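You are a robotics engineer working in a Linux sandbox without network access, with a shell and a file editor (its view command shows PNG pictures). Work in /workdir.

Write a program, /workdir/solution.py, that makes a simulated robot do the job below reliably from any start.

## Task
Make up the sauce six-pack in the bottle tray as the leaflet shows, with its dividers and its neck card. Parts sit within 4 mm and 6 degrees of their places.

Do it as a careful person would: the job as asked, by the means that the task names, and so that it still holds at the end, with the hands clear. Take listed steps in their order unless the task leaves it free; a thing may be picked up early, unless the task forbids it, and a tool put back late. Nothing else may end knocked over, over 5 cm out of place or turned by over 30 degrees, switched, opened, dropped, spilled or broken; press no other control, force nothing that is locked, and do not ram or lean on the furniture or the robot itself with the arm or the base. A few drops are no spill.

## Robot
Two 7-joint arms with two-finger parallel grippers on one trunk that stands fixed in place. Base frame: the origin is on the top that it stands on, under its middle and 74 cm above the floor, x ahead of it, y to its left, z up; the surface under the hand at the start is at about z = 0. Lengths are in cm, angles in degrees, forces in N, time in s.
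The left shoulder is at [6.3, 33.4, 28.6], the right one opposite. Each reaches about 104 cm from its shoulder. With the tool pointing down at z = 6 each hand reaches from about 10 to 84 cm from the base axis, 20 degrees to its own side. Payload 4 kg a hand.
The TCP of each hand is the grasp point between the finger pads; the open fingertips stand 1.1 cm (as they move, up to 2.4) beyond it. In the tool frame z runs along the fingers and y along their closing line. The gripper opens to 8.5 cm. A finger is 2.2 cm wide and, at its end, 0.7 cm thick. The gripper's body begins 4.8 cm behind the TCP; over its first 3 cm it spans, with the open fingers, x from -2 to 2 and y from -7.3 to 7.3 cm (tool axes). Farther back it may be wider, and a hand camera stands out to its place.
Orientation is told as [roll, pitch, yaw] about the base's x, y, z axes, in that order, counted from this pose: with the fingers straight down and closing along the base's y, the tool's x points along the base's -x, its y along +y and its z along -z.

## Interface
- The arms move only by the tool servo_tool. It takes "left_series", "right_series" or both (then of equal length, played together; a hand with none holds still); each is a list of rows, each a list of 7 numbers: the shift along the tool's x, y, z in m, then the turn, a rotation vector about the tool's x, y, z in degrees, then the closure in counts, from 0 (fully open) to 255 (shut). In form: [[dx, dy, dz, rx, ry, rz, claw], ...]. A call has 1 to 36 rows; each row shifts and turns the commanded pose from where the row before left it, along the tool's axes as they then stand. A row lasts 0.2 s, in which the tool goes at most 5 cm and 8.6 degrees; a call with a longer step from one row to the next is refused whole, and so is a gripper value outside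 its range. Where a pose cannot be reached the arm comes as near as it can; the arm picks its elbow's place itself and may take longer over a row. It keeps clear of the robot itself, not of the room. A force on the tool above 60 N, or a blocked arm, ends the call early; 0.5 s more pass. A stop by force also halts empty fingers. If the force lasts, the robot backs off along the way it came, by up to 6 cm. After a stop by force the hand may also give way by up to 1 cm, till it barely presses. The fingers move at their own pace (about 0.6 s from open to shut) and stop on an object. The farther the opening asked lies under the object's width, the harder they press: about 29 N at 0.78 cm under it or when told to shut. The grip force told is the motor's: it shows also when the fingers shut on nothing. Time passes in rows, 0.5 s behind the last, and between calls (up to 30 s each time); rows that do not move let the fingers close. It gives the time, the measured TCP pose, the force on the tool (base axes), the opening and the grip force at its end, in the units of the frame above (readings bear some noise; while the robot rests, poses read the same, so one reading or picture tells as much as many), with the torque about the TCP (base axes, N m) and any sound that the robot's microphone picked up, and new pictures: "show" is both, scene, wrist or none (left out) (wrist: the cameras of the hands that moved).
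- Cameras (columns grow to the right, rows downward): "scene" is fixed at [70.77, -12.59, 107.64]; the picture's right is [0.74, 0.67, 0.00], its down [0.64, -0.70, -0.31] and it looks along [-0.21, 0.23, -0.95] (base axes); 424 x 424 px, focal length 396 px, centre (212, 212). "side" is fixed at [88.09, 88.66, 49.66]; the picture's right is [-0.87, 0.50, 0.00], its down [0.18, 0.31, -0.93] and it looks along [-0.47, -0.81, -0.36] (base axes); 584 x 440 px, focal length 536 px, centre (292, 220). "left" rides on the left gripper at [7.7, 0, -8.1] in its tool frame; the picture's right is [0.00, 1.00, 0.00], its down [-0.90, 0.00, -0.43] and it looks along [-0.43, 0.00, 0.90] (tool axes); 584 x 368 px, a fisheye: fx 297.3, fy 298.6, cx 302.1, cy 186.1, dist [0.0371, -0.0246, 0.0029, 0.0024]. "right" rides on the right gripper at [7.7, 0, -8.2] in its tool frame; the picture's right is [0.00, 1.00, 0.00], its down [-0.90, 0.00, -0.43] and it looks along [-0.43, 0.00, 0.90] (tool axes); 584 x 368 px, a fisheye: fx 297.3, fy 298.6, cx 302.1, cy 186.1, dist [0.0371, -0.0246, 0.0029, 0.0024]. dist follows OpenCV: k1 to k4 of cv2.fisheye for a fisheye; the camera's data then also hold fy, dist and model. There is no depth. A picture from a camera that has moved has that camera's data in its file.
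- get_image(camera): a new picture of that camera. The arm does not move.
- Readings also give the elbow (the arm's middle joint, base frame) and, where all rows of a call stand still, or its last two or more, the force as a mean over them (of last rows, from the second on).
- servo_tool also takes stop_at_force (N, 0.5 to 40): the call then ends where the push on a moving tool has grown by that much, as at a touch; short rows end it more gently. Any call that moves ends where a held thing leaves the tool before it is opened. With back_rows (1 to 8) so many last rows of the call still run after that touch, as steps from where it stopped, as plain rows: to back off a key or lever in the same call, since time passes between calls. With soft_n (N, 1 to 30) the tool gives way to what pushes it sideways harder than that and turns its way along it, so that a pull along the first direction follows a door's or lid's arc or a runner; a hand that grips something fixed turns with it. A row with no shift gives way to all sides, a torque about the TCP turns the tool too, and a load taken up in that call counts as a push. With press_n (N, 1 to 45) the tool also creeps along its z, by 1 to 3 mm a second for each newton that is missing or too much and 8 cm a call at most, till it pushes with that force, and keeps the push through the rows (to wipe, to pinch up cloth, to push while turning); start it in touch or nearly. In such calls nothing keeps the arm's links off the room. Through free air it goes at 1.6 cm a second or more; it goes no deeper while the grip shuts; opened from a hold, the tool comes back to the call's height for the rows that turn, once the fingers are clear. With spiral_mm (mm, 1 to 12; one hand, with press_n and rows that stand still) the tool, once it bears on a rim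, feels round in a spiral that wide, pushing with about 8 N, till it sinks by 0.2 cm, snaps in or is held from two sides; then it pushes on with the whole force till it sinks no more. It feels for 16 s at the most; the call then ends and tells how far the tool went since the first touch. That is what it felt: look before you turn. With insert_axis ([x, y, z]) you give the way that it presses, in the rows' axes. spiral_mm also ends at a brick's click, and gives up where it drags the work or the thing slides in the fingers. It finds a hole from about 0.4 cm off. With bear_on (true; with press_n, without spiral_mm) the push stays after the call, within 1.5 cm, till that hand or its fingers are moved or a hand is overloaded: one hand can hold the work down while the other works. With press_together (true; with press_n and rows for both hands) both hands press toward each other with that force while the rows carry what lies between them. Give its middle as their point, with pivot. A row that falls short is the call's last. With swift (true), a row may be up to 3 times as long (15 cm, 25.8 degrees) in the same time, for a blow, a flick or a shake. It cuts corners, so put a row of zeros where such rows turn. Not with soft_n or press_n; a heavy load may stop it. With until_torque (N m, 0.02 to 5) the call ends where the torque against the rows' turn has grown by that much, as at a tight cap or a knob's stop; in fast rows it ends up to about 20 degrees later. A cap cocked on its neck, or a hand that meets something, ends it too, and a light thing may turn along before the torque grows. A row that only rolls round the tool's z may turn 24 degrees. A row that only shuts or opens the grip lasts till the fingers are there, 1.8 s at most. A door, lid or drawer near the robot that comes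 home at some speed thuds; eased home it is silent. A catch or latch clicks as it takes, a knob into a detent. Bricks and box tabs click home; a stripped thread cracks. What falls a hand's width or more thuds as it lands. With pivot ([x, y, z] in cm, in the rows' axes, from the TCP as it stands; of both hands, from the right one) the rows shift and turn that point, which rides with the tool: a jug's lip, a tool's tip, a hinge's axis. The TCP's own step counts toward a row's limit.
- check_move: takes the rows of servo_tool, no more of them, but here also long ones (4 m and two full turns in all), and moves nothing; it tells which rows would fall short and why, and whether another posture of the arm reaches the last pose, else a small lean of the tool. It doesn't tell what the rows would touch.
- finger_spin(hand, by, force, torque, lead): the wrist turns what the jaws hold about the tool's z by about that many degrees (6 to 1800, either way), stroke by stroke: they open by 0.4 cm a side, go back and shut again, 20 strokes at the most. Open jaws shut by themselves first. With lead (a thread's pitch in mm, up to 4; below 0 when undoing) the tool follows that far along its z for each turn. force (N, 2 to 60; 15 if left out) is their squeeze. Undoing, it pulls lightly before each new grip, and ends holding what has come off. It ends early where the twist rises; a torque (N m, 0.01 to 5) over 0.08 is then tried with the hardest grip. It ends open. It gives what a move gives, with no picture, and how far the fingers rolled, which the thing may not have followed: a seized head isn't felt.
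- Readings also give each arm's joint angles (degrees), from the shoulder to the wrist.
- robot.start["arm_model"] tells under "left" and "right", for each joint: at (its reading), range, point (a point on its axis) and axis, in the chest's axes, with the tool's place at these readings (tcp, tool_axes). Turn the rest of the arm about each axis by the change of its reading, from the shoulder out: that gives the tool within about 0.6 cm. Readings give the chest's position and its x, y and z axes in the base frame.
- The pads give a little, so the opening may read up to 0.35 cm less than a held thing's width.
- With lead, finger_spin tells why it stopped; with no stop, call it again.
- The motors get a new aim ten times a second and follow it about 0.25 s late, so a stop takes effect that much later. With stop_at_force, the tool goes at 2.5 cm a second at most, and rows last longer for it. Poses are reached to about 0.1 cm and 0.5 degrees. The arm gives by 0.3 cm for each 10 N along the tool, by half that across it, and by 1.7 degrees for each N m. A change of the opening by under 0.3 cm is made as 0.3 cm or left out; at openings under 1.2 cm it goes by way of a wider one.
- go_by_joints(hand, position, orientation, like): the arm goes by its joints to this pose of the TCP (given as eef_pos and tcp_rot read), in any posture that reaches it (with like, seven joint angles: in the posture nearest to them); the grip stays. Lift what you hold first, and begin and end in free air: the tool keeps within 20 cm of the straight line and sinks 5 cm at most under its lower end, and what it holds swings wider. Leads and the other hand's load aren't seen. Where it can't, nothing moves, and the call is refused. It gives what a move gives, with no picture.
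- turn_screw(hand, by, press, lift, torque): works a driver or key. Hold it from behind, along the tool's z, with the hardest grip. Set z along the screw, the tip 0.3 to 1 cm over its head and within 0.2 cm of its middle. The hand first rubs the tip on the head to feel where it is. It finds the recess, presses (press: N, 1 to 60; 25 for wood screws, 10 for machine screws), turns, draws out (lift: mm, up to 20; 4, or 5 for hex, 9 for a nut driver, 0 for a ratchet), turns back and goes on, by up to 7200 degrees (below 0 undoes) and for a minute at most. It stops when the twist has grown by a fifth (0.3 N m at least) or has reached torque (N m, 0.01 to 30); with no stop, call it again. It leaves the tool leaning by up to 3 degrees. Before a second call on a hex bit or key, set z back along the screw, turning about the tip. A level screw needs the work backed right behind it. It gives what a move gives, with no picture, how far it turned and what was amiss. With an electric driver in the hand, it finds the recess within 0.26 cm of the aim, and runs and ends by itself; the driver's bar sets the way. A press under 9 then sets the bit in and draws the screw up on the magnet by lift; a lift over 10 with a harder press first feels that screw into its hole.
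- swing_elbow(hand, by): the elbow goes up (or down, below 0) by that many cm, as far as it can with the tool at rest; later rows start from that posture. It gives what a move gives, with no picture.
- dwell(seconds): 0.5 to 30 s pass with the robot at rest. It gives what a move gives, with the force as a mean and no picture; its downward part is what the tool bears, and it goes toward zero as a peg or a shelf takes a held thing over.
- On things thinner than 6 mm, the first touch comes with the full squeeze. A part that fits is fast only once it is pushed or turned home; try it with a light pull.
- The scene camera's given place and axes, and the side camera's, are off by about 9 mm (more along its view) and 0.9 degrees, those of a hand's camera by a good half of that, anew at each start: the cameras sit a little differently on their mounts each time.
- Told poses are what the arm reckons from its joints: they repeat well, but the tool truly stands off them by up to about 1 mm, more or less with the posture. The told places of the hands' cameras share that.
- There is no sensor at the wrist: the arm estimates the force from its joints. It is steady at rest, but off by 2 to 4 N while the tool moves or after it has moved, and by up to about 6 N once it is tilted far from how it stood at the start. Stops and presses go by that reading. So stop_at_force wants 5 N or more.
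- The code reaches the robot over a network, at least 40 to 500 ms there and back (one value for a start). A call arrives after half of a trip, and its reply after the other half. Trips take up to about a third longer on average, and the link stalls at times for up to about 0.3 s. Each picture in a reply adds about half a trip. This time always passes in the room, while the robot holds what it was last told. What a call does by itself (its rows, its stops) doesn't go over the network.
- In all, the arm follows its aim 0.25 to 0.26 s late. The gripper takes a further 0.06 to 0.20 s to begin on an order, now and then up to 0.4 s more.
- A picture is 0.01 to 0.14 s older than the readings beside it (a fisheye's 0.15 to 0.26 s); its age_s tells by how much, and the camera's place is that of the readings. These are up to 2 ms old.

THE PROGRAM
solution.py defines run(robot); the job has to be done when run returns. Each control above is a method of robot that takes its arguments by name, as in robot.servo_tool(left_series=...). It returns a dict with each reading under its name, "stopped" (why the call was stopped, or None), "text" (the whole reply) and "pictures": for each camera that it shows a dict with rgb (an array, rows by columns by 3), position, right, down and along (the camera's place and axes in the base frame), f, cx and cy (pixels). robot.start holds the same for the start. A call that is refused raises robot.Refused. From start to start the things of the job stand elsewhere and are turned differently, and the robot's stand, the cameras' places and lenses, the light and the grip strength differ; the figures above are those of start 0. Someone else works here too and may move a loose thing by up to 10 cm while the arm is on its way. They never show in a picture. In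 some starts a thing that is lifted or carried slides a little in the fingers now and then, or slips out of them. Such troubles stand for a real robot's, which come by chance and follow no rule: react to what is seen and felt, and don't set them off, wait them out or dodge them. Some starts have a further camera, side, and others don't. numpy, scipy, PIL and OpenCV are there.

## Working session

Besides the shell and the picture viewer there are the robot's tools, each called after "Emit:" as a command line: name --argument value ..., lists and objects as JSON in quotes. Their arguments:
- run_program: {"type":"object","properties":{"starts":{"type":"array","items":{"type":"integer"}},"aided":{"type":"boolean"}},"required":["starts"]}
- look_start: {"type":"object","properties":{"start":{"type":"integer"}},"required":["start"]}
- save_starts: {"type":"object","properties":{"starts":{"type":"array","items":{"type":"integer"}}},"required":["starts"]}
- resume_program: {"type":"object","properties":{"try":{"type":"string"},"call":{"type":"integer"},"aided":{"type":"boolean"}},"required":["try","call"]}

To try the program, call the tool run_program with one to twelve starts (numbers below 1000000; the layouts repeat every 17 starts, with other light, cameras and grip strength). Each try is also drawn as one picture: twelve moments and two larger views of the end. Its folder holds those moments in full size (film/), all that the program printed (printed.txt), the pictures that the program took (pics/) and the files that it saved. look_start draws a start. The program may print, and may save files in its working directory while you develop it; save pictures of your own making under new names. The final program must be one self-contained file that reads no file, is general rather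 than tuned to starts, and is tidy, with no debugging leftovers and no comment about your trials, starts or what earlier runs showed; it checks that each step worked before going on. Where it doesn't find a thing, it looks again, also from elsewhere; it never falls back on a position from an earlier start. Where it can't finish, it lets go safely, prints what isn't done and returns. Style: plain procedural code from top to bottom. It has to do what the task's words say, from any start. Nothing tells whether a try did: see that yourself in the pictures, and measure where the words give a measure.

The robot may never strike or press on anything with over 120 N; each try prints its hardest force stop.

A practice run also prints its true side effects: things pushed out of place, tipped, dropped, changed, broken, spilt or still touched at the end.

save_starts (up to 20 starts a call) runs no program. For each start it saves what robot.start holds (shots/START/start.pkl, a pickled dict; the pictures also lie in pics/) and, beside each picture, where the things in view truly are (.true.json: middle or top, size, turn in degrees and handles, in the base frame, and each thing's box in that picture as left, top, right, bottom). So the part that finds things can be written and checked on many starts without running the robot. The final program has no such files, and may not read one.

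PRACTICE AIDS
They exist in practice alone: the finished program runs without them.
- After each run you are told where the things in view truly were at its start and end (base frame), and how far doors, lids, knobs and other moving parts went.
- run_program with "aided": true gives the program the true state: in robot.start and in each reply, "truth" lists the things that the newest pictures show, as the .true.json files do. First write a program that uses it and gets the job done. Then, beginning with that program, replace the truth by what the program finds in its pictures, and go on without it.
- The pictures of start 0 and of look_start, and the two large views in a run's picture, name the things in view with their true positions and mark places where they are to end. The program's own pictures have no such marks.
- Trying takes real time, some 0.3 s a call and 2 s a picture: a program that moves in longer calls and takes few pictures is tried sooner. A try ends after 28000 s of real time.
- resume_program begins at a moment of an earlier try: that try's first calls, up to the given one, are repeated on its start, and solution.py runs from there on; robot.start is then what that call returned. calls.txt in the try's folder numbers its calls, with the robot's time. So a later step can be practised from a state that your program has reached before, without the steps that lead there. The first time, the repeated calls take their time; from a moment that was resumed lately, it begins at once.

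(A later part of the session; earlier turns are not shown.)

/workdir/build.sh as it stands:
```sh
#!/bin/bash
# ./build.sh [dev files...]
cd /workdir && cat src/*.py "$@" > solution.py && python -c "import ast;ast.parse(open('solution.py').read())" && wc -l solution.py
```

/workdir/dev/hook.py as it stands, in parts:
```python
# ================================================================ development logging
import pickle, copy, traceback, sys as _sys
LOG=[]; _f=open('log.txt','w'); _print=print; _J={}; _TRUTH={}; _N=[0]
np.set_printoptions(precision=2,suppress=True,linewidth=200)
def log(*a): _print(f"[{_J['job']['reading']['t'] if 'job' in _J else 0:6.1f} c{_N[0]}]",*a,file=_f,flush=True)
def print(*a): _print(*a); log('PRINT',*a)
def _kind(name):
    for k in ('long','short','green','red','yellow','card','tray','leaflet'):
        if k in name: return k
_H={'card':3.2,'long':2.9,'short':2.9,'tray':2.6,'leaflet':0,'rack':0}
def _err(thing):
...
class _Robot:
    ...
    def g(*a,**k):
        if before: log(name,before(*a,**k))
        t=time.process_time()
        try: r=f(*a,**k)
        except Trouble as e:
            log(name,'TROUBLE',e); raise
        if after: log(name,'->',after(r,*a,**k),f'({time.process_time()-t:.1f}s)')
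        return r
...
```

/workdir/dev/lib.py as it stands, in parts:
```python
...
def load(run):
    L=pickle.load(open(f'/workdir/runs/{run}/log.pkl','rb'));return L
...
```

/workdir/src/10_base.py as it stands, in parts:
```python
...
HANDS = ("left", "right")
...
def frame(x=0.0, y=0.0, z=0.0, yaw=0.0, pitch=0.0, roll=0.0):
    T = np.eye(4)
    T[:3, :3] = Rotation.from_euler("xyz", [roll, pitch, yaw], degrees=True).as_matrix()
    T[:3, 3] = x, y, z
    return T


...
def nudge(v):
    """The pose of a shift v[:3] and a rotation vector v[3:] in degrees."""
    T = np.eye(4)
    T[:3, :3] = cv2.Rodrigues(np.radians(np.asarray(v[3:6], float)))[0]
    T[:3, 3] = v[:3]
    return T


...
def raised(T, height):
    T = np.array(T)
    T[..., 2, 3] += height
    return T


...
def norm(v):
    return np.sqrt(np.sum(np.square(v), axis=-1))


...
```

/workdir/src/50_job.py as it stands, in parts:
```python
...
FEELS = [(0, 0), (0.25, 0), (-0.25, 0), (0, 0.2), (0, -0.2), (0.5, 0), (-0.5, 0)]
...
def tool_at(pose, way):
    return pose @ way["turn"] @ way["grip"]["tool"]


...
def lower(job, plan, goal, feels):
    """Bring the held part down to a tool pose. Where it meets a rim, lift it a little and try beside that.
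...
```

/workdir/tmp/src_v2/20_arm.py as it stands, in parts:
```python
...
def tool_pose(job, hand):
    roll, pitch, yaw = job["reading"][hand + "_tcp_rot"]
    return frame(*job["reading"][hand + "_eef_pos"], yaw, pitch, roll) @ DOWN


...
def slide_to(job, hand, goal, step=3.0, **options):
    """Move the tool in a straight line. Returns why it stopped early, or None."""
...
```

View /workdir/tmp/m.png

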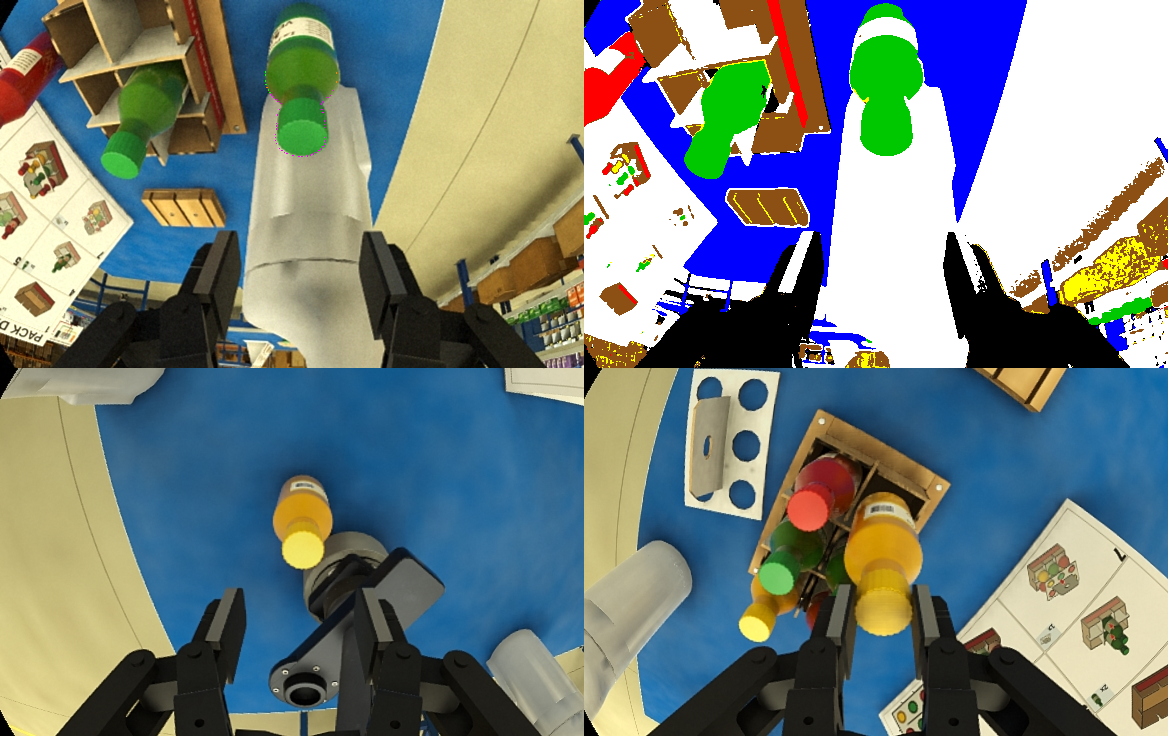

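```bash
cd /workdir && sed -n '311,316p' runs/013_start111/calls.txt | cut -c1-260; ls runs/013_start111; cat > dev/e7.py <<'E'

np.set_printoptions(precision=2,suppress=True,linewidth=200)
def run(robot):
    start = robot.start
    job = {"robot": robot, "reading": start, "arms": {}, "claw": dict.fromkeys(HANDS, 255)}
    job["aim"] = {hand: tool_pose(job, hand) for hand in HANDS}
    def tr(tag):
        t=robot.get_image(camera='left')['truth']
        y=min([x for x in t if 'yellow' in x['name']],key=lambda x:norm(np.array(x['centre'])-job['aim']['left'][:3,3]))
        print(tag,y['centre'],y['tilt'],y['foot_top_z'],job['reading']['left_eef_pos'],job['reading']['left_ft_force'],job['reading']['left_opening']);return t
    for x in tr('start'):
        if 'sauce' not in x['name']: print(x['name'],x['centre'],x['yaw'],x['tilt'])
    top=job['aim']['left'];goal=raised(top,-6)
    for dx,dy in ((0,0),(0.2,0),(0.2,0.2),(0,0.2),(-.2,0)):
        slide_to(job,'left',frame(dx,dy)@top,1.0);tr('up')
        s=slide_to(job,'left',frame(dx,dy)@goal,stop_at_force=10);tr(('down',dx,dy,bool(s)))
        slide_to(job,'left',frame(dx,dy)@top,1.0)
E
./build.sh dev/e7.py
```

```text
311 565.6 s get_image
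312 566.4 s servo_tool
313 567.7 s servo_tool
314 568.5 s servo_tool
315 569.2 s servo_tool
316 570.6 s servo_tool
calls.txt
film
film.png
log.pkl
log.txt
pics
printed.txt
solution.py
states.pkl
1865 solution.py
```

Emit:
resume_program --try "013_start111" --call 311 --aided true

```text
start 111: the program ran to its end; ended at 595 s after 26 calls; force stops 0; side effects: sauce yellow1 is still touched; picture: runs/014_start111/film.png
truly, at the start (base frame, cm): long divider middle [55.9, 43.1, 3.5], turned -135.0 degrees; short divider middle [50.2, 48.8, 3.5], turned -135.0 degrees; short divider middle [53.0, 46.0, 3.5], turned -135.0 degrees; red sauce bottle middle [3.9, 21.4, 6.5], turned -69.0 degrees; red sauce bottle middle [43.3, 29.2, 6.5], turned -117.0 degrees; green sauce bottle middle [27.5, 18.2, 6.5], turned 56.0 degrees; green sauce bottle middle [17.4, 18.9, 6.5], turned -143.0 degrees; yellow sauce bottle middle [13.4, 0.2, 6.5], turned 88.0 degrees; yellow sauce bottle middle [3.7, 9.3, 6.5], turned 40.0 degrees; neck card middle [22.8, 44.5, 3.2], turned -118.0 degrees; six-pack leaflet middle [49.0, 7.8, 13.3], turned -136.0 degrees; bottle tray middle [31.8, 31.8, 2.6], turned -135.0 degrees
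truly, at the end (base frame, cm): long divider middle [31.8, 31.9, 3.2], turned -134.0 degrees; short divider middle [30.0, 30.0, 3.2], turned 134.0 degrees; short divider middle [33.7, 33.8, 3.2], turned 135.0 degrees; red sauce bottle middle [30.0, 26.1, 6.7], turned -81.0 degrees; red sauce bottle middle [33.7, 37.5, 6.7], turned -97.0 degrees; green sauce bottle middle [29.9, 33.8, 6.7], turned 167.0 degrees; green sauce bottle middle [33.5, 30.0, 6.7], turned -139.0 degrees; yellow sauce bottle middle [26.1, 30.2, 6.7], turned -159.0 degrees; yellow sauce bottle middle [37.2, 33.8, 12.7], turned 85.0 degrees; neck card middle [22.8, 44.5, 3.2], turned -118.0 degrees; bottle tray middle [31.8, 32.0, 2.6], turned -135.0 degrees; six-pack leaflet middle [49.0, 7.8, 13.3], turned -136.0 degrees
start [37.3, 33.7, 12.8] 1 [6.3, 19.3] [37.26, 33.72, 20.65] [0.2, 0.3, -0.8] 2.55
long divider [31.9, 32.0, 3.2] -135.0 2
short divider [30.1, 30.0, 3.2] 134.0 0
short divider [33.8, 33.8, 3.2] 135.0 1
neck card [22.8, 44.5, 3.2] -118.0 0
bottle tray [31.8, 32.0, 2.6] -135.0 0
six-pack leaflet [49.0, 7.8, 13.3] -136.0 0
up [37.3, 33.7, 12.8] 1 [6.3, 19.3] [37.27, 33.72, 20.66] [0.3, 0.3, -0.6] 2.55
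('down', 0, 0, False) [37.3, 33.7, 6.8] 1 [0.3, 13.3] [37.24, 33.74, 14.64] [0.4, 1.2, -0.8] 2.55
up [37.5, 33.8, 12.8] 1 [6.3, 19.3] [37.53, 33.76, 20.63] [0.7, 0.2, -2.2] 2.55
('down', 0.2, 0, False) [37.5, 33.8, 6.8] 1 [0.4, 13.3] [37.47, 33.76, 14.67] [1.3, 0.3, -0.7] 2.55
up [37.5, 34.0, 12.8] 1 [6.4, 19.3] [37.48, 33.98, 20.66] [1.6, 0.8, -2.6] 2.55
('down', 0.2, 0.2, False) [37.5, 34.0, 6.9] 1 [0.4, 13.3] [37.5, 33.94, 14.68] [1.0, 0.9, -1.2] 2.55
up [37.3, 33.9, 12.8] 1 [6.4, 19.3] [37.26, 33.93, 20.67] [0.0, -0.8, -0.8] 2.55
('down', 0, 0.2, False) [37.3, 33.9, 6.9] 1 [0.4, 13.4] [37.33, 33.95, 14.71] [0.4, -0.6, 0.0] 2.55
up [37.2, 33.7, 12.7] 0 [6.2, 19.1] [37.11, 33.71, 20.74] [2.3, 0.2, -3.0] 2.55
('down', -0.2, 0, False) [37.2, 33.8, 6.7] 0 [0.3, 13.2] [37.13, 33.74, 14.81] [0.0, -0.3, -0.2] 2.55
```

```bash
cd /workdir && python - <<'E'
s=open('dev/e7.py').read()
a=s.index("    for x in tr('start')")
s=s[:a]+'''    import pickle
    S=pickle.load(open('/workdir/runs/013_start111/states.pkl','rb'));st=S[333][0];plan=st['held']['left']
    goal=tool_at(plan['place'],plan['put'])@nudge([-0.07,-0.06,0,0,0,-0.05]);print('goal',goal[:3,3],plan['grip']['cost'])
    global slide_to
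    _s=slide_to
    def slide_to(job,hand,g,*a,**k):
        r=_s(job,hand,g,*a,**k);tr((g[:3,3].round(2).tolist(),'F' if k else '',bool(r)));return r
    lower(job,plan,goal,FEELS[:4])
'''
open('dev/e7.py','w').write(s)
E
./build.sh dev/e7.py
```

```text
1866 solution.py
```

Emit:
resume_program --try "013_start111" --call 311 --aided true

```text
start 111: the program ran to its end; ended at 580 s after 24 calls; force stops 0; side effects: sauce yellow1 is still touched; picture: runs/015_start111/film.png
truly, at the start (base frame, cm): long divider middle [55.9, 43.1, 3.5], turned -135.0 degrees; short divider middle [50.2, 48.8, 3.5], turned -135.0 degrees; short divider middle [53.0, 46.0, 3.5], turned -135.0 degrees; red sauce bottle middle [3.9, 21.4, 6.5], turned -69.0 degrees; red sauce bottle middle [43.3, 29.2, 6.5], turned -117.0 degrees; green sauce bottle middle [27.5, 18.2, 6.5], turned 56.0 degrees; green sauce bottle middle [17.4, 18.9, 6.5], turned -143.0 degrees; yellow sauce bottle middle [13.4, 0.2, 6.5], turned 88.0 degrees; yellow sauce bottle middle [3.7, 9.3, 6.5], turned 40.0 degrees; neck card middle [22.8, 44.5, 3.2], turned -118.0 degrees; six-pack leaflet middle [49.0, 7.8, 13.3], turned -136.0 degrees; bottle tray middle [31.8, 31.8, 2.6], turned -135.0 degrees
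truly, at the end (base frame, cm): long divider middle [31.7, 32.0, 3.2], turned -135.0 degrees; short divider middle [29.9, 30.2, 3.2], turned 135.0 degrees; short divider middle [33.6, 33.9, 3.2], turned 135.0 degrees; red sauce bottle middle [30.0, 26.1, 6.7], turned -81.0 degrees; red sauce bottle middle [33.7, 37.5, 6.7], turned -97.0 degrees; green sauce bottle middle [29.9, 33.8, 6.7], turned 167.0 degrees; green sauce bottle middle [33.5, 30.0, 6.7], turned -139.0 degrees; yellow sauce bottle middle [26.1, 30.2, 6.7], turned -159.0 degrees; yellow sauce bottle middle [37.4, 33.7, 7.6], turned 84.0 degrees; neck card middle [22.8, 44.5, 3.2], turned -118.0 degrees; bottle tray middle [31.8, 32.0, 2.6], turned -135.0 degrees; six-pack leaflet middle [49.0, 7.8, 13.3], turned -136.0 degrees
goal [37.22 33.69 13.15] 0
([37.22, 33.69, 20.65], '', False) [37.3, 33.7, 12.8] 1 [6.3, 19.3] [37.27, 33.72, 20.66] [0.3, 0.2, -0.6] 2.55
([37.22, 33.69, 13.15], 'F', True) [37.2, 33.7, 6.8] 1 [0.3, 13.3] [37.24, 33.72, 14.61] [-0.7, 0.6, 0.9] 2.55
([37.22, 33.69, 15.41], '', False) [37.2, 33.8, 7.6] 1 [1.1, 14.1] [37.21, 33.72, 15.46] [0.8, -0.2, -2.0] 2.55
([37.16, 33.45, 15.41], '', False) [37.3, 33.6, 7.6] 1 [1.0, 14.1] [37.18, 33.46, 15.38] [2.3, 1.0, -1.9] 2.55
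([37.16, 33.45, 13.15], 'F', True) [37.3, 33.6, 6.8] 1 [0.3, 13.3] [37.23, 33.48, 14.61] [1.1, -0.1, 1.7] 2.55
([37.16, 33.45, 15.41], '', False) [37.2, 33.7, 7.6] 2 [1.0, 14.1] [37.07, 33.43, 15.42] [1.1, 0.8, -2.1] 2.55
([37.29, 33.93, 15.41], '', False) [37.3, 34.0, 7.6] 1 [1.1, 14.1] [37.23, 33.9, 15.39] [0.6, -1.1, -0.9] 2.55
([37.29, 33.93, 13.15], 'F', True) [37.3, 34.1, 6.8] 1 [0.3, 13.3] [37.3, 33.93, 14.6] [0.0, 0.6, 1.9] 2.55
([37.29, 33.93, 15.4], '', False) [37.3, 34.1, 7.5] 1 [1.0, 14.0] [37.2, 33.92, 15.37] [0.8, 0.9, -1.8] 2.55
([37.42, 33.64, 15.4], '', False) [37.4, 33.8, 7.6] 1 [1.1, 14.1] [37.33, 33.61, 15.41] [0.3, 0.6, -1.6] 2.55
([37.42, 33.64, 13.15], 'F', True) [37.4, 33.7, 6.8] 1 [0.3, 13.3] [37.31, 33.61, 14.6] [1.2, 0.0, -1.5] 2.55
([37.42, 33.64, 15.4], '', False) [37.4, 33.8, 7.6] 1 [1.1, 14.1] [37.45, 33.72, 15.39] [0.2, -1.0, -3.5] 2.55
```

```bash
cd /workdir && wc -l src/*.py && cat build.sh && cat src/10_base.py src/15_shapes.py
```

```text
  114 src/10_base.py
   54 src/15_shapes.py
  376 src/20_arm.py
  397 src/30_vision.py
  387 src/40_plan.py
  235 src/45_find.py
  285 src/50_job.py
 1848 total
#!/bin/bash
# ./build.sh [dev files...]
cd /workdir && cat src/*.py "$@" > solution.py && python -c "import ast;ast.parse(open('solution.py').read())" && wc -l solution.py
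"""Make up the sauce six-pack: dividers, bottles and neck card, in the leaflet's order.

Lengths are in cm. A pose is a 4 x 4 matrix in the base frame. The frame of a part has its
origin in the middle of its foot, x along its length and z up.
"""
import functools
import itertools
import time
import warnings

import cv2
import numpy as np
from numpy.lib.stride_tricks import sliding_window_view
from scipy.ndimage import uniform_filter
from scipy.spatial import ConvexHull
from scipy.spatial.transform import Rotation

warnings.filterwarnings("ignore", "Gimbal lock")

# ---------------------------------------------------------------- the parts

PITCH = 5.3
TRAY = (8.1, 5.45, 5.2)
TRAY_FRAME = (10.1, 7.45, 0.6)
TRAY_FLOOR = 0.3
RACK = (4.0, 5.6, 1.85)
RACK_GROOVES = (-4, 0, 4)
RACK_FLOOR = 0.6
DIVIDER_HEIGHT = 5.8
DIVIDER_HALF = {"long": 8.6, "short": 5.95}
BOTTLE_HEIGHT = 12.9
BOTTLE_RADIUS = 2.3
BOTTLE_SHOULDER = 7.4
CAP_RADIUS = 1.3
NECK_CARD = (7.8, 5.15, 6.4)
NECK_CARD_SEAT = 9.3
COLOURS = ("green", "red", "yellow")
NAMES = {"tray": "tray", "rack": "divider rack", "leaflet": "leaflet", "long": "long divider", "short": "short divider",
         "card": "neck card", **{colour: colour + " bottle" for colour in COLOURS}}

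# The leaflet's steps: the part, and its place in the tray (x, y, z, yaw).
STEPS = [
    ("long", (0, 0, TRAY_FLOOR, 0)),
    ("short", (-PITCH / 2, 0, TRAY_FLOOR, 90)),
    ("short", (PITCH / 2, 0, TRAY_FLOOR, 90)),
    ("green", (0, PITCH / 2, TRAY_FLOOR, 0)),
    ("green", (0, -PITCH / 2, TRAY_FLOOR, 0)),
    ("red", (PITCH, PITCH / 2, TRAY_FLOOR, 0)),
    ("red", (-PITCH, -PITCH / 2, TRAY_FLOOR, 0)),
    ("yellow", (-PITCH, PITCH / 2, TRAY_FLOOR, 0)),
    ("yellow", (PITCH, -PITCH / 2, TRAY_FLOOR, 0)),
    ("card", (0, 0, NECK_CARD_SEAT, 0)),
]

HANDS = ("left", "right")
OPEN = 8.5
PICTURE_AGE = 0.3


class Trouble(Exception):
    """A step that did not work."""


# ---------------------------------------------------------------- poses

def frame(x=0.0, y=0.0, z=0.0, yaw=0.0, pitch=0.0, roll=0.0):
    T = np.eye(4)
    T[:3, :3] = Rotation.from_euler("xyz", [roll, pitch, yaw], degrees=True).as_matrix()
    T[:3, 3] = x, y, z
    return T


DOWN = frame(pitch=180)
inv = np.linalg.inv


def nudge(v):
    """The pose of a shift v[:3] and a rotation vector v[3:] in degrees."""
    T = np.eye(4)
    T[:3, :3] = cv2.Rodrigues(np.radians(np.asarray(v[3:6], float)))[0]
    T[:3, 3] = v[:3]
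    return T


def twist(T):
    """The inverse of nudge."""
    return np.r_[T[:3, 3], Rotation.from_matrix(T[:3, :3]).as_rotvec(degrees=True)]


def carry(T, points):
    return np.asarray(points, float) @ T[:3, :3].T + T[:3, 3]


def raised(T, height):
    T = np.array(T)
    T[..., 2, 3] += height
    return T


def yaw_of(T):
    return np.degrees(np.arctan2(T[1, 0], T[0, 0]))


def lean_of(T):
    return np.degrees(np.arccos(np.clip(T[..., 2, 2], -1, 1)))


def norm(v):
    return np.sqrt(np.sum(np.square(v), axis=-1))


def upright(T, z):
    """The same pose, standing straight at a height."""
    return frame(T[0, 3], T[1, 3], z, yaw_of(T))


# ---------------------------------------------------------------- shapes

def slab(*sections):
    """The corners of a convex piece, from its level sections (half length, half width, height)."""
    return np.array([(a * x, b * y, z) for x, y, z in sections for a in (-1, 1) for b in (-1, 1)], float)


def lathe(*sections):
    """Points on a convex round piece, from its sections (radius, height)."""
    return np.array([(r * np.cos(a), r * np.sin(a), z) for r, z in sections for a in np.radians(range(0, 360, 15))])


def block(x, y, z):
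    return slab((x, y, 0), (x, y, z))


def divider_shape(half):
    body = half - 0.9
    return [slab((body - 0.4, 0.15, 0), (body, 0.15, 0.8), (body, 0.15, 3.2)),
            slab((half, 0.15, 3.1), (half, 0.15, DIVIDER_HEIGHT))]


# Each kind of thing as a camera sees it: a union of convex pieces, less its holes.
BOTTLE = [lathe((2.15, 0), (2.23, 0.4), (2.23, 7.7), (1.85, 8.4), (1.06, 9.7)), lathe((1.06, 9), (1.06, 11.5)),
          lathe((1.25, 11.25), (1.25, BOTTLE_HEIGHT))]
LEAFLET_BOARD = frame(0, -9.63, 0, roll=-29.7)
SHAPES = {"tray": [block(*TRAY_FRAME), block(*TRAY)],
          "rack": [block(*RACK)],
          "leaflet": [carry(LEAFLET_BOARD, block(21.2, 0.15, 30.6)), block(21.2, 9.63, 0.2)],
          "card": [block(*NECK_CARD[:2], 0.3), slab((5, 0.15, 0.3), (4.5, 0.15, 5.6), (3.7, 0.15, NECK_CARD[2]))],
          **{kind: divider_shape(half) for kind, half in DIVIDER_HALF.items()},
          **{colour: BOTTLE for colour in COLOURS}}
HOLES = {"card": [lathe((1.55, 0.15)) + (x, y, 0) for x in (-PITCH, 0, PITCH) for y in (-PITCH / 2, PITCH / 2)]}
HOLE_CENTRES = np.array([hole.mean(0) for hole in HOLES["card"]])
TRAY_WALLS = ([block(TRAY[0], 0.15, TRAY[2]) + (0, s * (TRAY[1] - 0.15), 0) for s in (-1, 1)]
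              + [block(0.15, *TRAY[1:]) + (s * (TRAY[0] - 0.15), 0, 0) for s in (-1, 1)])


@functools.lru_cache(None)
def faces_of(kind):
    """The convex pieces of a thing, each with the planes of its faces."""
    pieces = [SHAPES[kind][0], *TRAY_WALLS] if kind == "tray" else SHAPES[kind]
    return [(piece, np.unique(ConvexHull(piece).equations.round(4), axis=0)) for piece in pieces]


def middle_of(kind):
    corners = np.concatenate(SHAPES[kind])
    return (corners.min(0) + corners.max(0)) / 2


def centre_of(thing):
    return carry(thing["pose"], middle_of(thing["kind"]))
```

```bash
cd /workdir && cat src/20_arm.py
```

```text
# ---------------------------------------------------------------- kinematics

def arm_model(start, hand):
    """Joint axes and tool pose of an arm that stands straight up."""
    told = start["arm_model"][hand]
    chest = np.eye(4)
    chest[:3, :3] = np.array(start["chest axes"]).T
    chest[:3, 3] = start["chest position"]
    tool = np.eye(4)
    tool[:3, :3] = Rotation.from_matrix(np.array(told["tool_axes"]).T).as_matrix()
    tool[:3, 3] = told["tcp"]
    axes = np.array(told["axis"]) @ chest[:3, :3].T
    arm = {"point": carry(chest, told["point"]), "axis": axes / norm(axes)[:, None], "tool": chest @ tool}
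    tools, points, axes = forward(arm, -np.radians(told["at"])[None])
    return {"point": points[0], "axis": axes[0], "tool": tools[0], "range": np.radians(told["range"])}


def turns(axis, angles):
    K = np.cross(np.eye(3), axis)
    return np.eye(3) + np.sin(angles)[:, None, None] * K + (1 - np.cos(angles))[:, None, None] * (K @ K)


def forward(arm, q):
    """Tool poses, joint points and joint axes for rows of joint angles."""
    T = np.tile(np.eye(4), (len(q), 1, 1))
    step = T.copy()
    points, axes = [], []
    for point, axis, angles in zip(arm["point"], arm["axis"], q.T):
        points.append(T[:, :3, :3] @ point + T[:, :3, 3])
        axes.append(T[:, :3, :3] @ axis)
        step[:, :3, :3] = turns(axis, angles)
        step[:, :3, 3] = point - step[:, :3, :3] @ point
        T = T @ step
    return T @ arm["tool"], np.stack(points, 1), np.stack(axes, 1)


def track(arm, q, goals, rounds=4):
    """The least change of the joints that brings the tool to the goals, and whether it does."""
    for _ in range(rounds + 1):
        T, points, axes = forward(arm, q)
        turn = 0.5 * np.cross(T[:, :3, :3], goals[:, :3, :3], axis=1).sum(2)
        miss = np.c_[(goals[:, :3, 3] - T[:, :3, 3]) / 30, turn]
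        J = np.concatenate([np.cross(axes, T[:, None, :3, 3] - points) / 30, axes], 2)
        change = J @ np.linalg.solve(J.transpose(0, 2, 1) @ J + 1e-4 * np.eye(6), miss[..., None])
        q = q + np.clip(change[..., 0], -0.4, 0.4)
    return q, norm(miss) < 2e-3


def postures(arm, goals, swivels=(0, -30, 30, -60, 60)):
    """Elbow-up postures for tool poses: the joint angles and the index of each one's goal."""
    index, swivel, flip = (np.array(v) for v in zip(*itertools.product(range(len(goals)), swivels, (1, -1))))
    goals = np.asarray(goals)[index]
    height = arm["point"][:, 2]
    upper, fore, hand = height[3] - height[1], height[5] - height[3], arm["tool"][2, 3] - height[5]
    wrist = goals[:, :3, 3] - hand * goals[:, :3, 2] - [*arm["point"][0, :2], height[1]]
    a = np.zeros((len(index), 7))
    a[:, 2] = np.radians(swivel)
    a[:, 3] = np.arccos(np.clip((norm(wrist) ** 2 - upper ** 2 - fore ** 2) / (2 * upper * fore), -1, 0.99))
    out, up = fore * np.sin(a[:, 3]), upper + fore * np.cos(a[:, 3])
    ahead, aside = out * np.cos(a[:, 2]), out * np.sin(a[:, 2])
    a[:, 1] = np.arccos(np.clip(wrist[:, 2] / np.hypot(ahead, up), -1, 1)) - np.arctan2(ahead, up)
    a[:, 0] = np.arctan2(wrist[:, 1], wrist[:, 0]) - np.arctan2(aside, ahead * np.cos(a[:, 1]) + up * np.sin(a[:, 1]))
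    signs = np.sign(arm["axis"].sum(1))
    M = (forward(arm, a * signs)[0][:, :3, :3] @ arm["tool"][:3, :3].T).transpose(0, 2, 1)
    M = M @ goals[:, :3, :3] @ arm["tool"][:3, :3].T
    a[:, 4] = np.arctan2(flip * M[:, 1, 2], flip * M[:, 0, 2])
    a[:, 5] = flip * np.arccos(np.clip(M[:, 2, 2], -1, 1))
    a[:, 6] = np.arctan2(flip * M[:, 2, 1], -flip * M[:, 2, 0])
    q, reached = track(arm, a * signs, goals)
    q = (q + np.pi) % (2 * np.pi) - np.pi
    good = reached & (joint_room(arm, q).min(1) > np.radians(2)) & (np.abs(q[:, 4]) < np.radians(125))
    return q[good], index[good]


def joint_room(arm, q):
    return np.minimum(q - arm["range"][:, 0], arm["range"][:, 1] - q)


# ---------------------------------------------------------------- clearance

def finger_reach(opening):
    """How far the fingertips stand beyond the TCP."""
    return 2.3 - 1.2 * (opening / OPEN) ** 2.5


def hand_balls(opening):
    """Balls (x, y, z, radius) that fill the hand, in the tool frame."""
    tip, half = finger_reach(opening), opening / 2
    balls = [(0, 0, -11.5, 4.1), (0, 0, -16, 4.1), (0, 0, -21, 4.2), (0, 0, -26, 4.5), (0, 0, -31, 5.4),
             (5.3, 0, -11, 2.0), (-4.2, 0, -10, 2.4)]
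    for s in (-1, 1):
        balls += [(0, 2 * s, -7.2, 2.6), (7.9, s, -9.8, 2.2), (6, 2.6 * s, -15.2, 2.7),
                  (0, s * (half + 1.7), tip - 5.1, 1.65), (0, s * (4.8 + 0.1 * opening), -6.2 - 0.2 * opening, 1.7),
                  (0, s * (3.3 + 0.3 * opening), -4.5 - 0.15 * opening, 1.6)]
        for x in (-0.55, 0.55):
            balls += [(x, s * (half + 0.35), tip - 0.5, 0.55), (x, s * (half + 0.65), tip - 1.5, 0.65),
                      (x, s * (half + 0.65), tip - 2.9, 0.7)]
    return np.array(balls)


def link_balls(points):
    """Balls along the upper arm and the forearm, for rows of joint points."""
    balls = [np.c_[points[:, a] + share * (points[:, b] - points[:, a]), np.full(len(points), radius)]
             for a, b, share, radius in [(1, 3, 0, 6.8), (1, 3, 0.2, 6.8), (1, 3, 0.4, 5.5), (1, 3, 0.6, 5.0),
                                         (1, 3, 0.8, 6.3), (1, 3, 1, 6.8), (3, 5, 0.25, 6.0), (3, 5, 0.5, 4.5),
                                         (3, 5, 0.75, 4.5)]]
    return np.stack(balls, 1)


def solid(T, x, y, z, radius=0.0):
    """A box over the ranges x, y and z of the frame T, grown sideways by a radius."""
    low, high = np.array([x, y, z], float).T
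    return inv(T @ frame(*(low + high) / 2))[:3], (high - low) / 2, radius


def fixed_solids(arms):
    """The camera mast and the two arm bases."""
    solids = [solid(frame(), (0, 0), (0, 0), (0, 9), 5.6), solid(frame(), (-9, 4), (0, 0), (8, 12.5), 4.0),
              solid(frame(-0.5, 0, 11, pitch=-12.5), (0, 0), (0, 0), (0, 63), 3.5),
              solid(frame(-13, 0, 80), (-3, 3), (-7, 7), (-9, 9), 5.0)]
    for arm in arms.values():
        solids.append(solid(frame(*arm["point"][0, :2]), (-2, 0), (0, 0), (0, 26), 5.2))
    return solids


def distance_to(solids, points, table=True):
    """The distance from each point to the nearest solid, or to the table."""
    nearest = points[..., 2] + (0 if table else np.inf)
    for into, half, radius in solids:
        d = np.abs(points @ into[:, :3].T + into[:, 3]) - half
        side = np.hypot(np.maximum(d[..., 0], 0), np.maximum(d[..., 1], 0)) - radius
        side += np.minimum(np.maximum(d[..., 0], d[..., 1]), 0)
        gap = np.hypot(np.maximum(side, 0), np.maximum(d[..., 2], 0)) + np.minimum(np.maximum(side, d[..., 2]), 0)
        nearest = np.minimum(nearest, gap)
    return nearest


def ball_room(solids, balls):
    """The least gap between a set of balls and the solids or the table, for rows of them."""
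    return (distance_to(solids, balls[..., :3]) - balls[..., 3]).min(1)


def ball_gap(a, b):
    """The least gap between two sets of balls, for rows of them."""
    squares = norm(a[..., :, None, :3]) ** 2 + norm(b[..., None, :, :3]) ** 2
    apart = np.sqrt(np.abs(squares - 2 * a[..., :3] @ np.swapaxes(b[..., :3], -1, -2)))
    return (apart - a[..., :, None, 3] - b[..., None, :, 3]).min((1, 2))


def placed_balls(tools, balls):
    centres = balls[:, :3] @ tools[:, :3, :3].transpose(0, 2, 1) + tools[:, None, :3, 3]
    return np.concatenate([centres, np.broadcast_to(balls[:, 3:], (len(tools), len(balls), 1))], 2)


def surroundings(job, hand, opening, solids, load=None, other=None):
    """What a move of one arm has to keep apart: its hand and load, the solids and the other arm.

    other is the posture of the other arm, if that is not its present one.
    """
    q = joints(job, other_hand(hand)) if other is None else other
    tool, points, _ = forward(job["arms"][other_hand(hand)], q[None])
    balls = hand_balls(opening)
    if load is not None:
        balls = np.r_[balls, np.c_[load, np.full(len(load), 0.2)]]
    return {"arm": job["arms"][hand], "balls": balls, "solids": solids + job["fixed"],
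            "other": np.r_[link_balls(points)[0], placed_balls(tool, hand_balls(OPEN))[0]]}


def clearance(room, q):
    """The least gap between the arm and anything else, for rows of joint angles."""
    tools, points, _ = forward(room["arm"], q)
    hand, links = placed_balls(tools, room["balls"]), link_balls(points)
    return np.minimum.reduce([ball_room(room["solids"], np.concatenate([hand, links[:, 2:]], 1)),
                              ball_gap(hand, links[:, :4]) - 0.5,
                              ball_gap(np.concatenate([hand, links], 1), room["other"]) - 1.0])


def other_hand(hand):
    return HANDS[1 - HANDS.index(hand)]


# ---------------------------------------------------------------- planning

def strain(arm, q):
    """How awkward postures are: near joint limits, with a straight wrist or with the elbow swung out."""
    near_limit = np.maximum(1 - joint_room(arm, q) / np.radians([25, 15, 25, 10, 25, 10, 20]), 0)
    straight = np.maximum(1 - np.abs(q[:, [5, 3]]) / np.radians([20, 35]), 0)
    return 3 * (near_limit ** 2).sum(1) + 2 * (straight ** 2).sum(1) + 0.7 * q[:, 2] ** 2 + 0.15 * q[:, 4] ** 2


def backed(tools, distance):
    """Tool poses moved out of their grips: upward where the fingers close sideways, else back along them."""
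    tools = np.array(tools)
    tools[..., :3, 3] += distance * np.where(np.abs(tools[..., 2, 1:2]) < 0.1, (0, 0, 1), -tools[..., :3, 2])
    return tools


def strokes(room, goals, height, least=0.1):
    """Postures from which the tool can go in a straight line of some length into one of the goals.

    Returns the joint angles at the top of each stroke, the index of its goal and its cost.
    """
    arm, goals = room["arm"], np.asarray(goals)
    free = np.flatnonzero(ball_room(room["solids"], placed_balls(goals, room["balls"])) > least)
    if not len(free):
        return np.zeros((0, 7)), free, np.zeros(0)
    q, index = postures(arm, goals[free])
    index = free[index]
    cost = np.zeros(len(q))
    steps = int(np.ceil(height / 3))
    for step in range(steps + 1):
        if not len(q):
            break
        before = q
        q, good = track(arm, q, backed(goals[index], height * step / max(steps, 1)), 2)
        gap = clearance(room, q)
        swing = np.abs(q - before).max(1)
        good &= (gap > least) & (joint_room(arm, q).min(1) > np.radians(2)) & (swing < np.radians(20))
        cost = np.maximum(cost, strain(arm, q) + 8 * swing ** 2 + 2 * np.maximum(1 - gap / 2.5, 0) ** 2)
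        q, index, cost = q[good], index[good], cost[good]
    return q, index, cost


def travel(a, b):
    """A measure of the time between postures."""
    return np.abs(a - b).max(-1) + 0.2 * norm((a - b)[..., :6])


def between(a, b, step=2.0):
    change = np.degrees(np.abs(b - a)) * [1, 1, 1, 1, 0.6, 0.6, 0.25]
    return np.linspace(a, b, int(change.max() / step) + 2)


def route(room, start, goal, keep=None):
    """Postures to go through, in straight lines of the joints, without touching anything.

    keep is a direction in the tool frame that has to stay roughly upright on the way.
    """
    arm = room["arm"]
    ends = np.array([start, goal])
    end_gaps = clearance(room, ends)
    end_tools = forward(arm, ends)[0]

    def passable(a, b):
        q = between(a, b)
        tools = forward(arm, q)[0]
        if keep is not None and (tools[:, 2, :3] @ keep).min() < np.cos(np.radians(30)):
            return False
        away = norm(tools[:, None, :3, 3] - end_tools[:, :3, 3])
        needed = np.minimum((end_gaps - 0.3 + 0.1 * away).min(1), 1.5)
        return bool(np.all(clearance(room, q) > needed))

    if passable(start, goal):
        return [goal]
    random = np.random.default_rng(0)
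    for spread in (0.3, 0.6, 1.0, 1.5):
        count = 150
        share = random.choice([0, 0, 0.25, 0.5, 0.75, 1, 1], (count, 1))
        q = start + share * (goal - start)
        tools = forward(arm, q)[0]
        tools[:, :3, 3] += spread * np.c_[random.normal(0, 8, (count, 2)), random.uniform(0, 20, count)]
        q = track(arm, q, tools, 6)[0]
        q = np.clip(q, arm["range"][:, 0] + 0.1, arm["range"][:, 1] - 0.1)
        q = q[clearance(room, q) > 1.5]
        q = q[np.argsort(travel(start, q) + travel(q, goal) + forward(arm, q)[0][:, 2, 3] / 40)][:60]
        firsts, lasts = [], []
        for via in q:
            first, last = passable(start, via), passable(via, goal)
            if first and last:
                return [via, goal]
            firsts += [via] * first
            lasts += [via] * last
        pairs = sorted(itertools.product(firsts, lasts),
                       key=lambda p: travel(start, p[0]) + travel(*p) + travel(p[1], goal))
        for first, last in pairs[:60]:
            if passable(first, last):
                return [first, last, goal]
    return None


# ---------------------------------------------------------------- moving

def joints(job, hand):
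    return np.radians(job["reading"][hand + "_joint angles"])


def tool_pose(job, hand):
    roll, pitch, yaw = job["reading"][hand + "_tcp_rot"]
    return frame(*job["reading"][hand + "_eef_pos"], yaw, pitch, roll) @ DOWN


def opening_of(job, hand):
    return job["reading"][hand + "_opening"]


def rows_to(job, hand, goal, step):
    """Rows of servo_tool from the commanded pose straight to the goal."""
    T = job["aim"][hand]
    shift = goal[:3, 3] - T[:3, 3]
    turn = twist(inv(T) @ goal)[3:]
    count = int(max(norm(shift) / step, norm(turn) / (2 * step))) + 1
    rows = []
    for _ in range(count):
        move = np.r_[T[:3, :3].T @ shift, turn] / count
        rows.append([*(move[:3] / 100).tolist(), *move[3:].tolist(), job["claw"][hand]])
        T = T @ nudge(move)
    return rows


def slide_to(job, hand, goal, step=3.0, **options):
    """Move the tool in a straight line. Returns why it stopped early, or None."""
    rows = rows_to(job, hand, goal, step)
    for first in range(0, len(rows), 36):
        job["reading"] = job["robot"].servo_tool(**{hand + "_series": rows[first:first + 36]}, show="none", **options)
        stopped = job["reading"]["stopped"]
        if stopped:
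            break
    now = tool_pose(job, hand)
    miss = twist(inv(goal) @ now)
    if not stopped and (norm(miss[:3]) > 0.6 or norm(miss[3:]) > 2.5):
        stopped = "fell short"
    job["aim"][hand] = now if stopped else goal
    return stopped


def set_grip(job, hand, opening):
    job["claw"][hand] = int(round(255 * (1 - opening / OPEN)))
    job["reading"] = job["robot"].servo_tool(**{hand + "_series": [[0] * 6 + [job["claw"][hand]]]}, show="none")
    return opening_of(job, hand)


def pieces(arm, a, b):
    """Cut a line of the joints so that the tool stays close to a straight line on each piece."""
    places = forward(arm, np.linspace(a, b, 15))[0][:, :3, 3]
    bow = norm(places - np.linspace(places[0], places[-1], 15)).max()
    if bow < 14 and places[:, 2].min() > min(places[0, 2], places[-1, 2]) - 3:
        return [b]
    return pieces(arm, a, (a + b) / 2) + pieces(arm, (a + b) / 2, b)


def swing_to(job, hand, q, goal=None):
    """One move by the joints. Returns why it did not arrive, or None."""
    if goal is None:
        goal = forward(job["arms"][hand], q[None])[0][0]
    angles = Rotation.from_matrix((goal @ DOWN)[:3, :3]).as_euler("xyz", degrees=True)
    try:
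        job["reading"] = job["robot"].go_by_joints(hand=hand, position=goal[:3, 3].tolist(),
                                                   orientation=angles.tolist(), like=np.degrees(q).tolist())
    except job["robot"].Refused as refusal:
        return f"refused: {refusal}"
    stopped = job["reading"]["stopped"]
    job["aim"][hand] = tool_pose(job, hand) if stopped else goal
    if not stopped and np.abs(joints(job, hand) - q).max() > np.radians(25):
        return "another posture"
    return stopped


def follow(job, hand, way):
    """Go through the postures of a route. Returns why the arm did not arrive, or None."""
    for via in way:
        for q in pieces(job["arms"][hand], joints(job, hand), via):
            stopped = swing_to(job, hand, q)
            if stopped:
                return stopped
    return None


def rest_posture(job, hand):
    """The arm turned out to its own side with the hand high, clear of the work and of the other arm."""
    arm = job["arms"][hand]
    q = np.radians([0, -10, 0, 85, 0, 100, 0.0])
    q[0] = np.radians(105) * np.sign(arm["point"][0, 1]) * np.sign(arm["axis"][0, 2])
    q[6] = np.clip(joints(job, hand)[6], -2.5, 2.5)
    return q
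```

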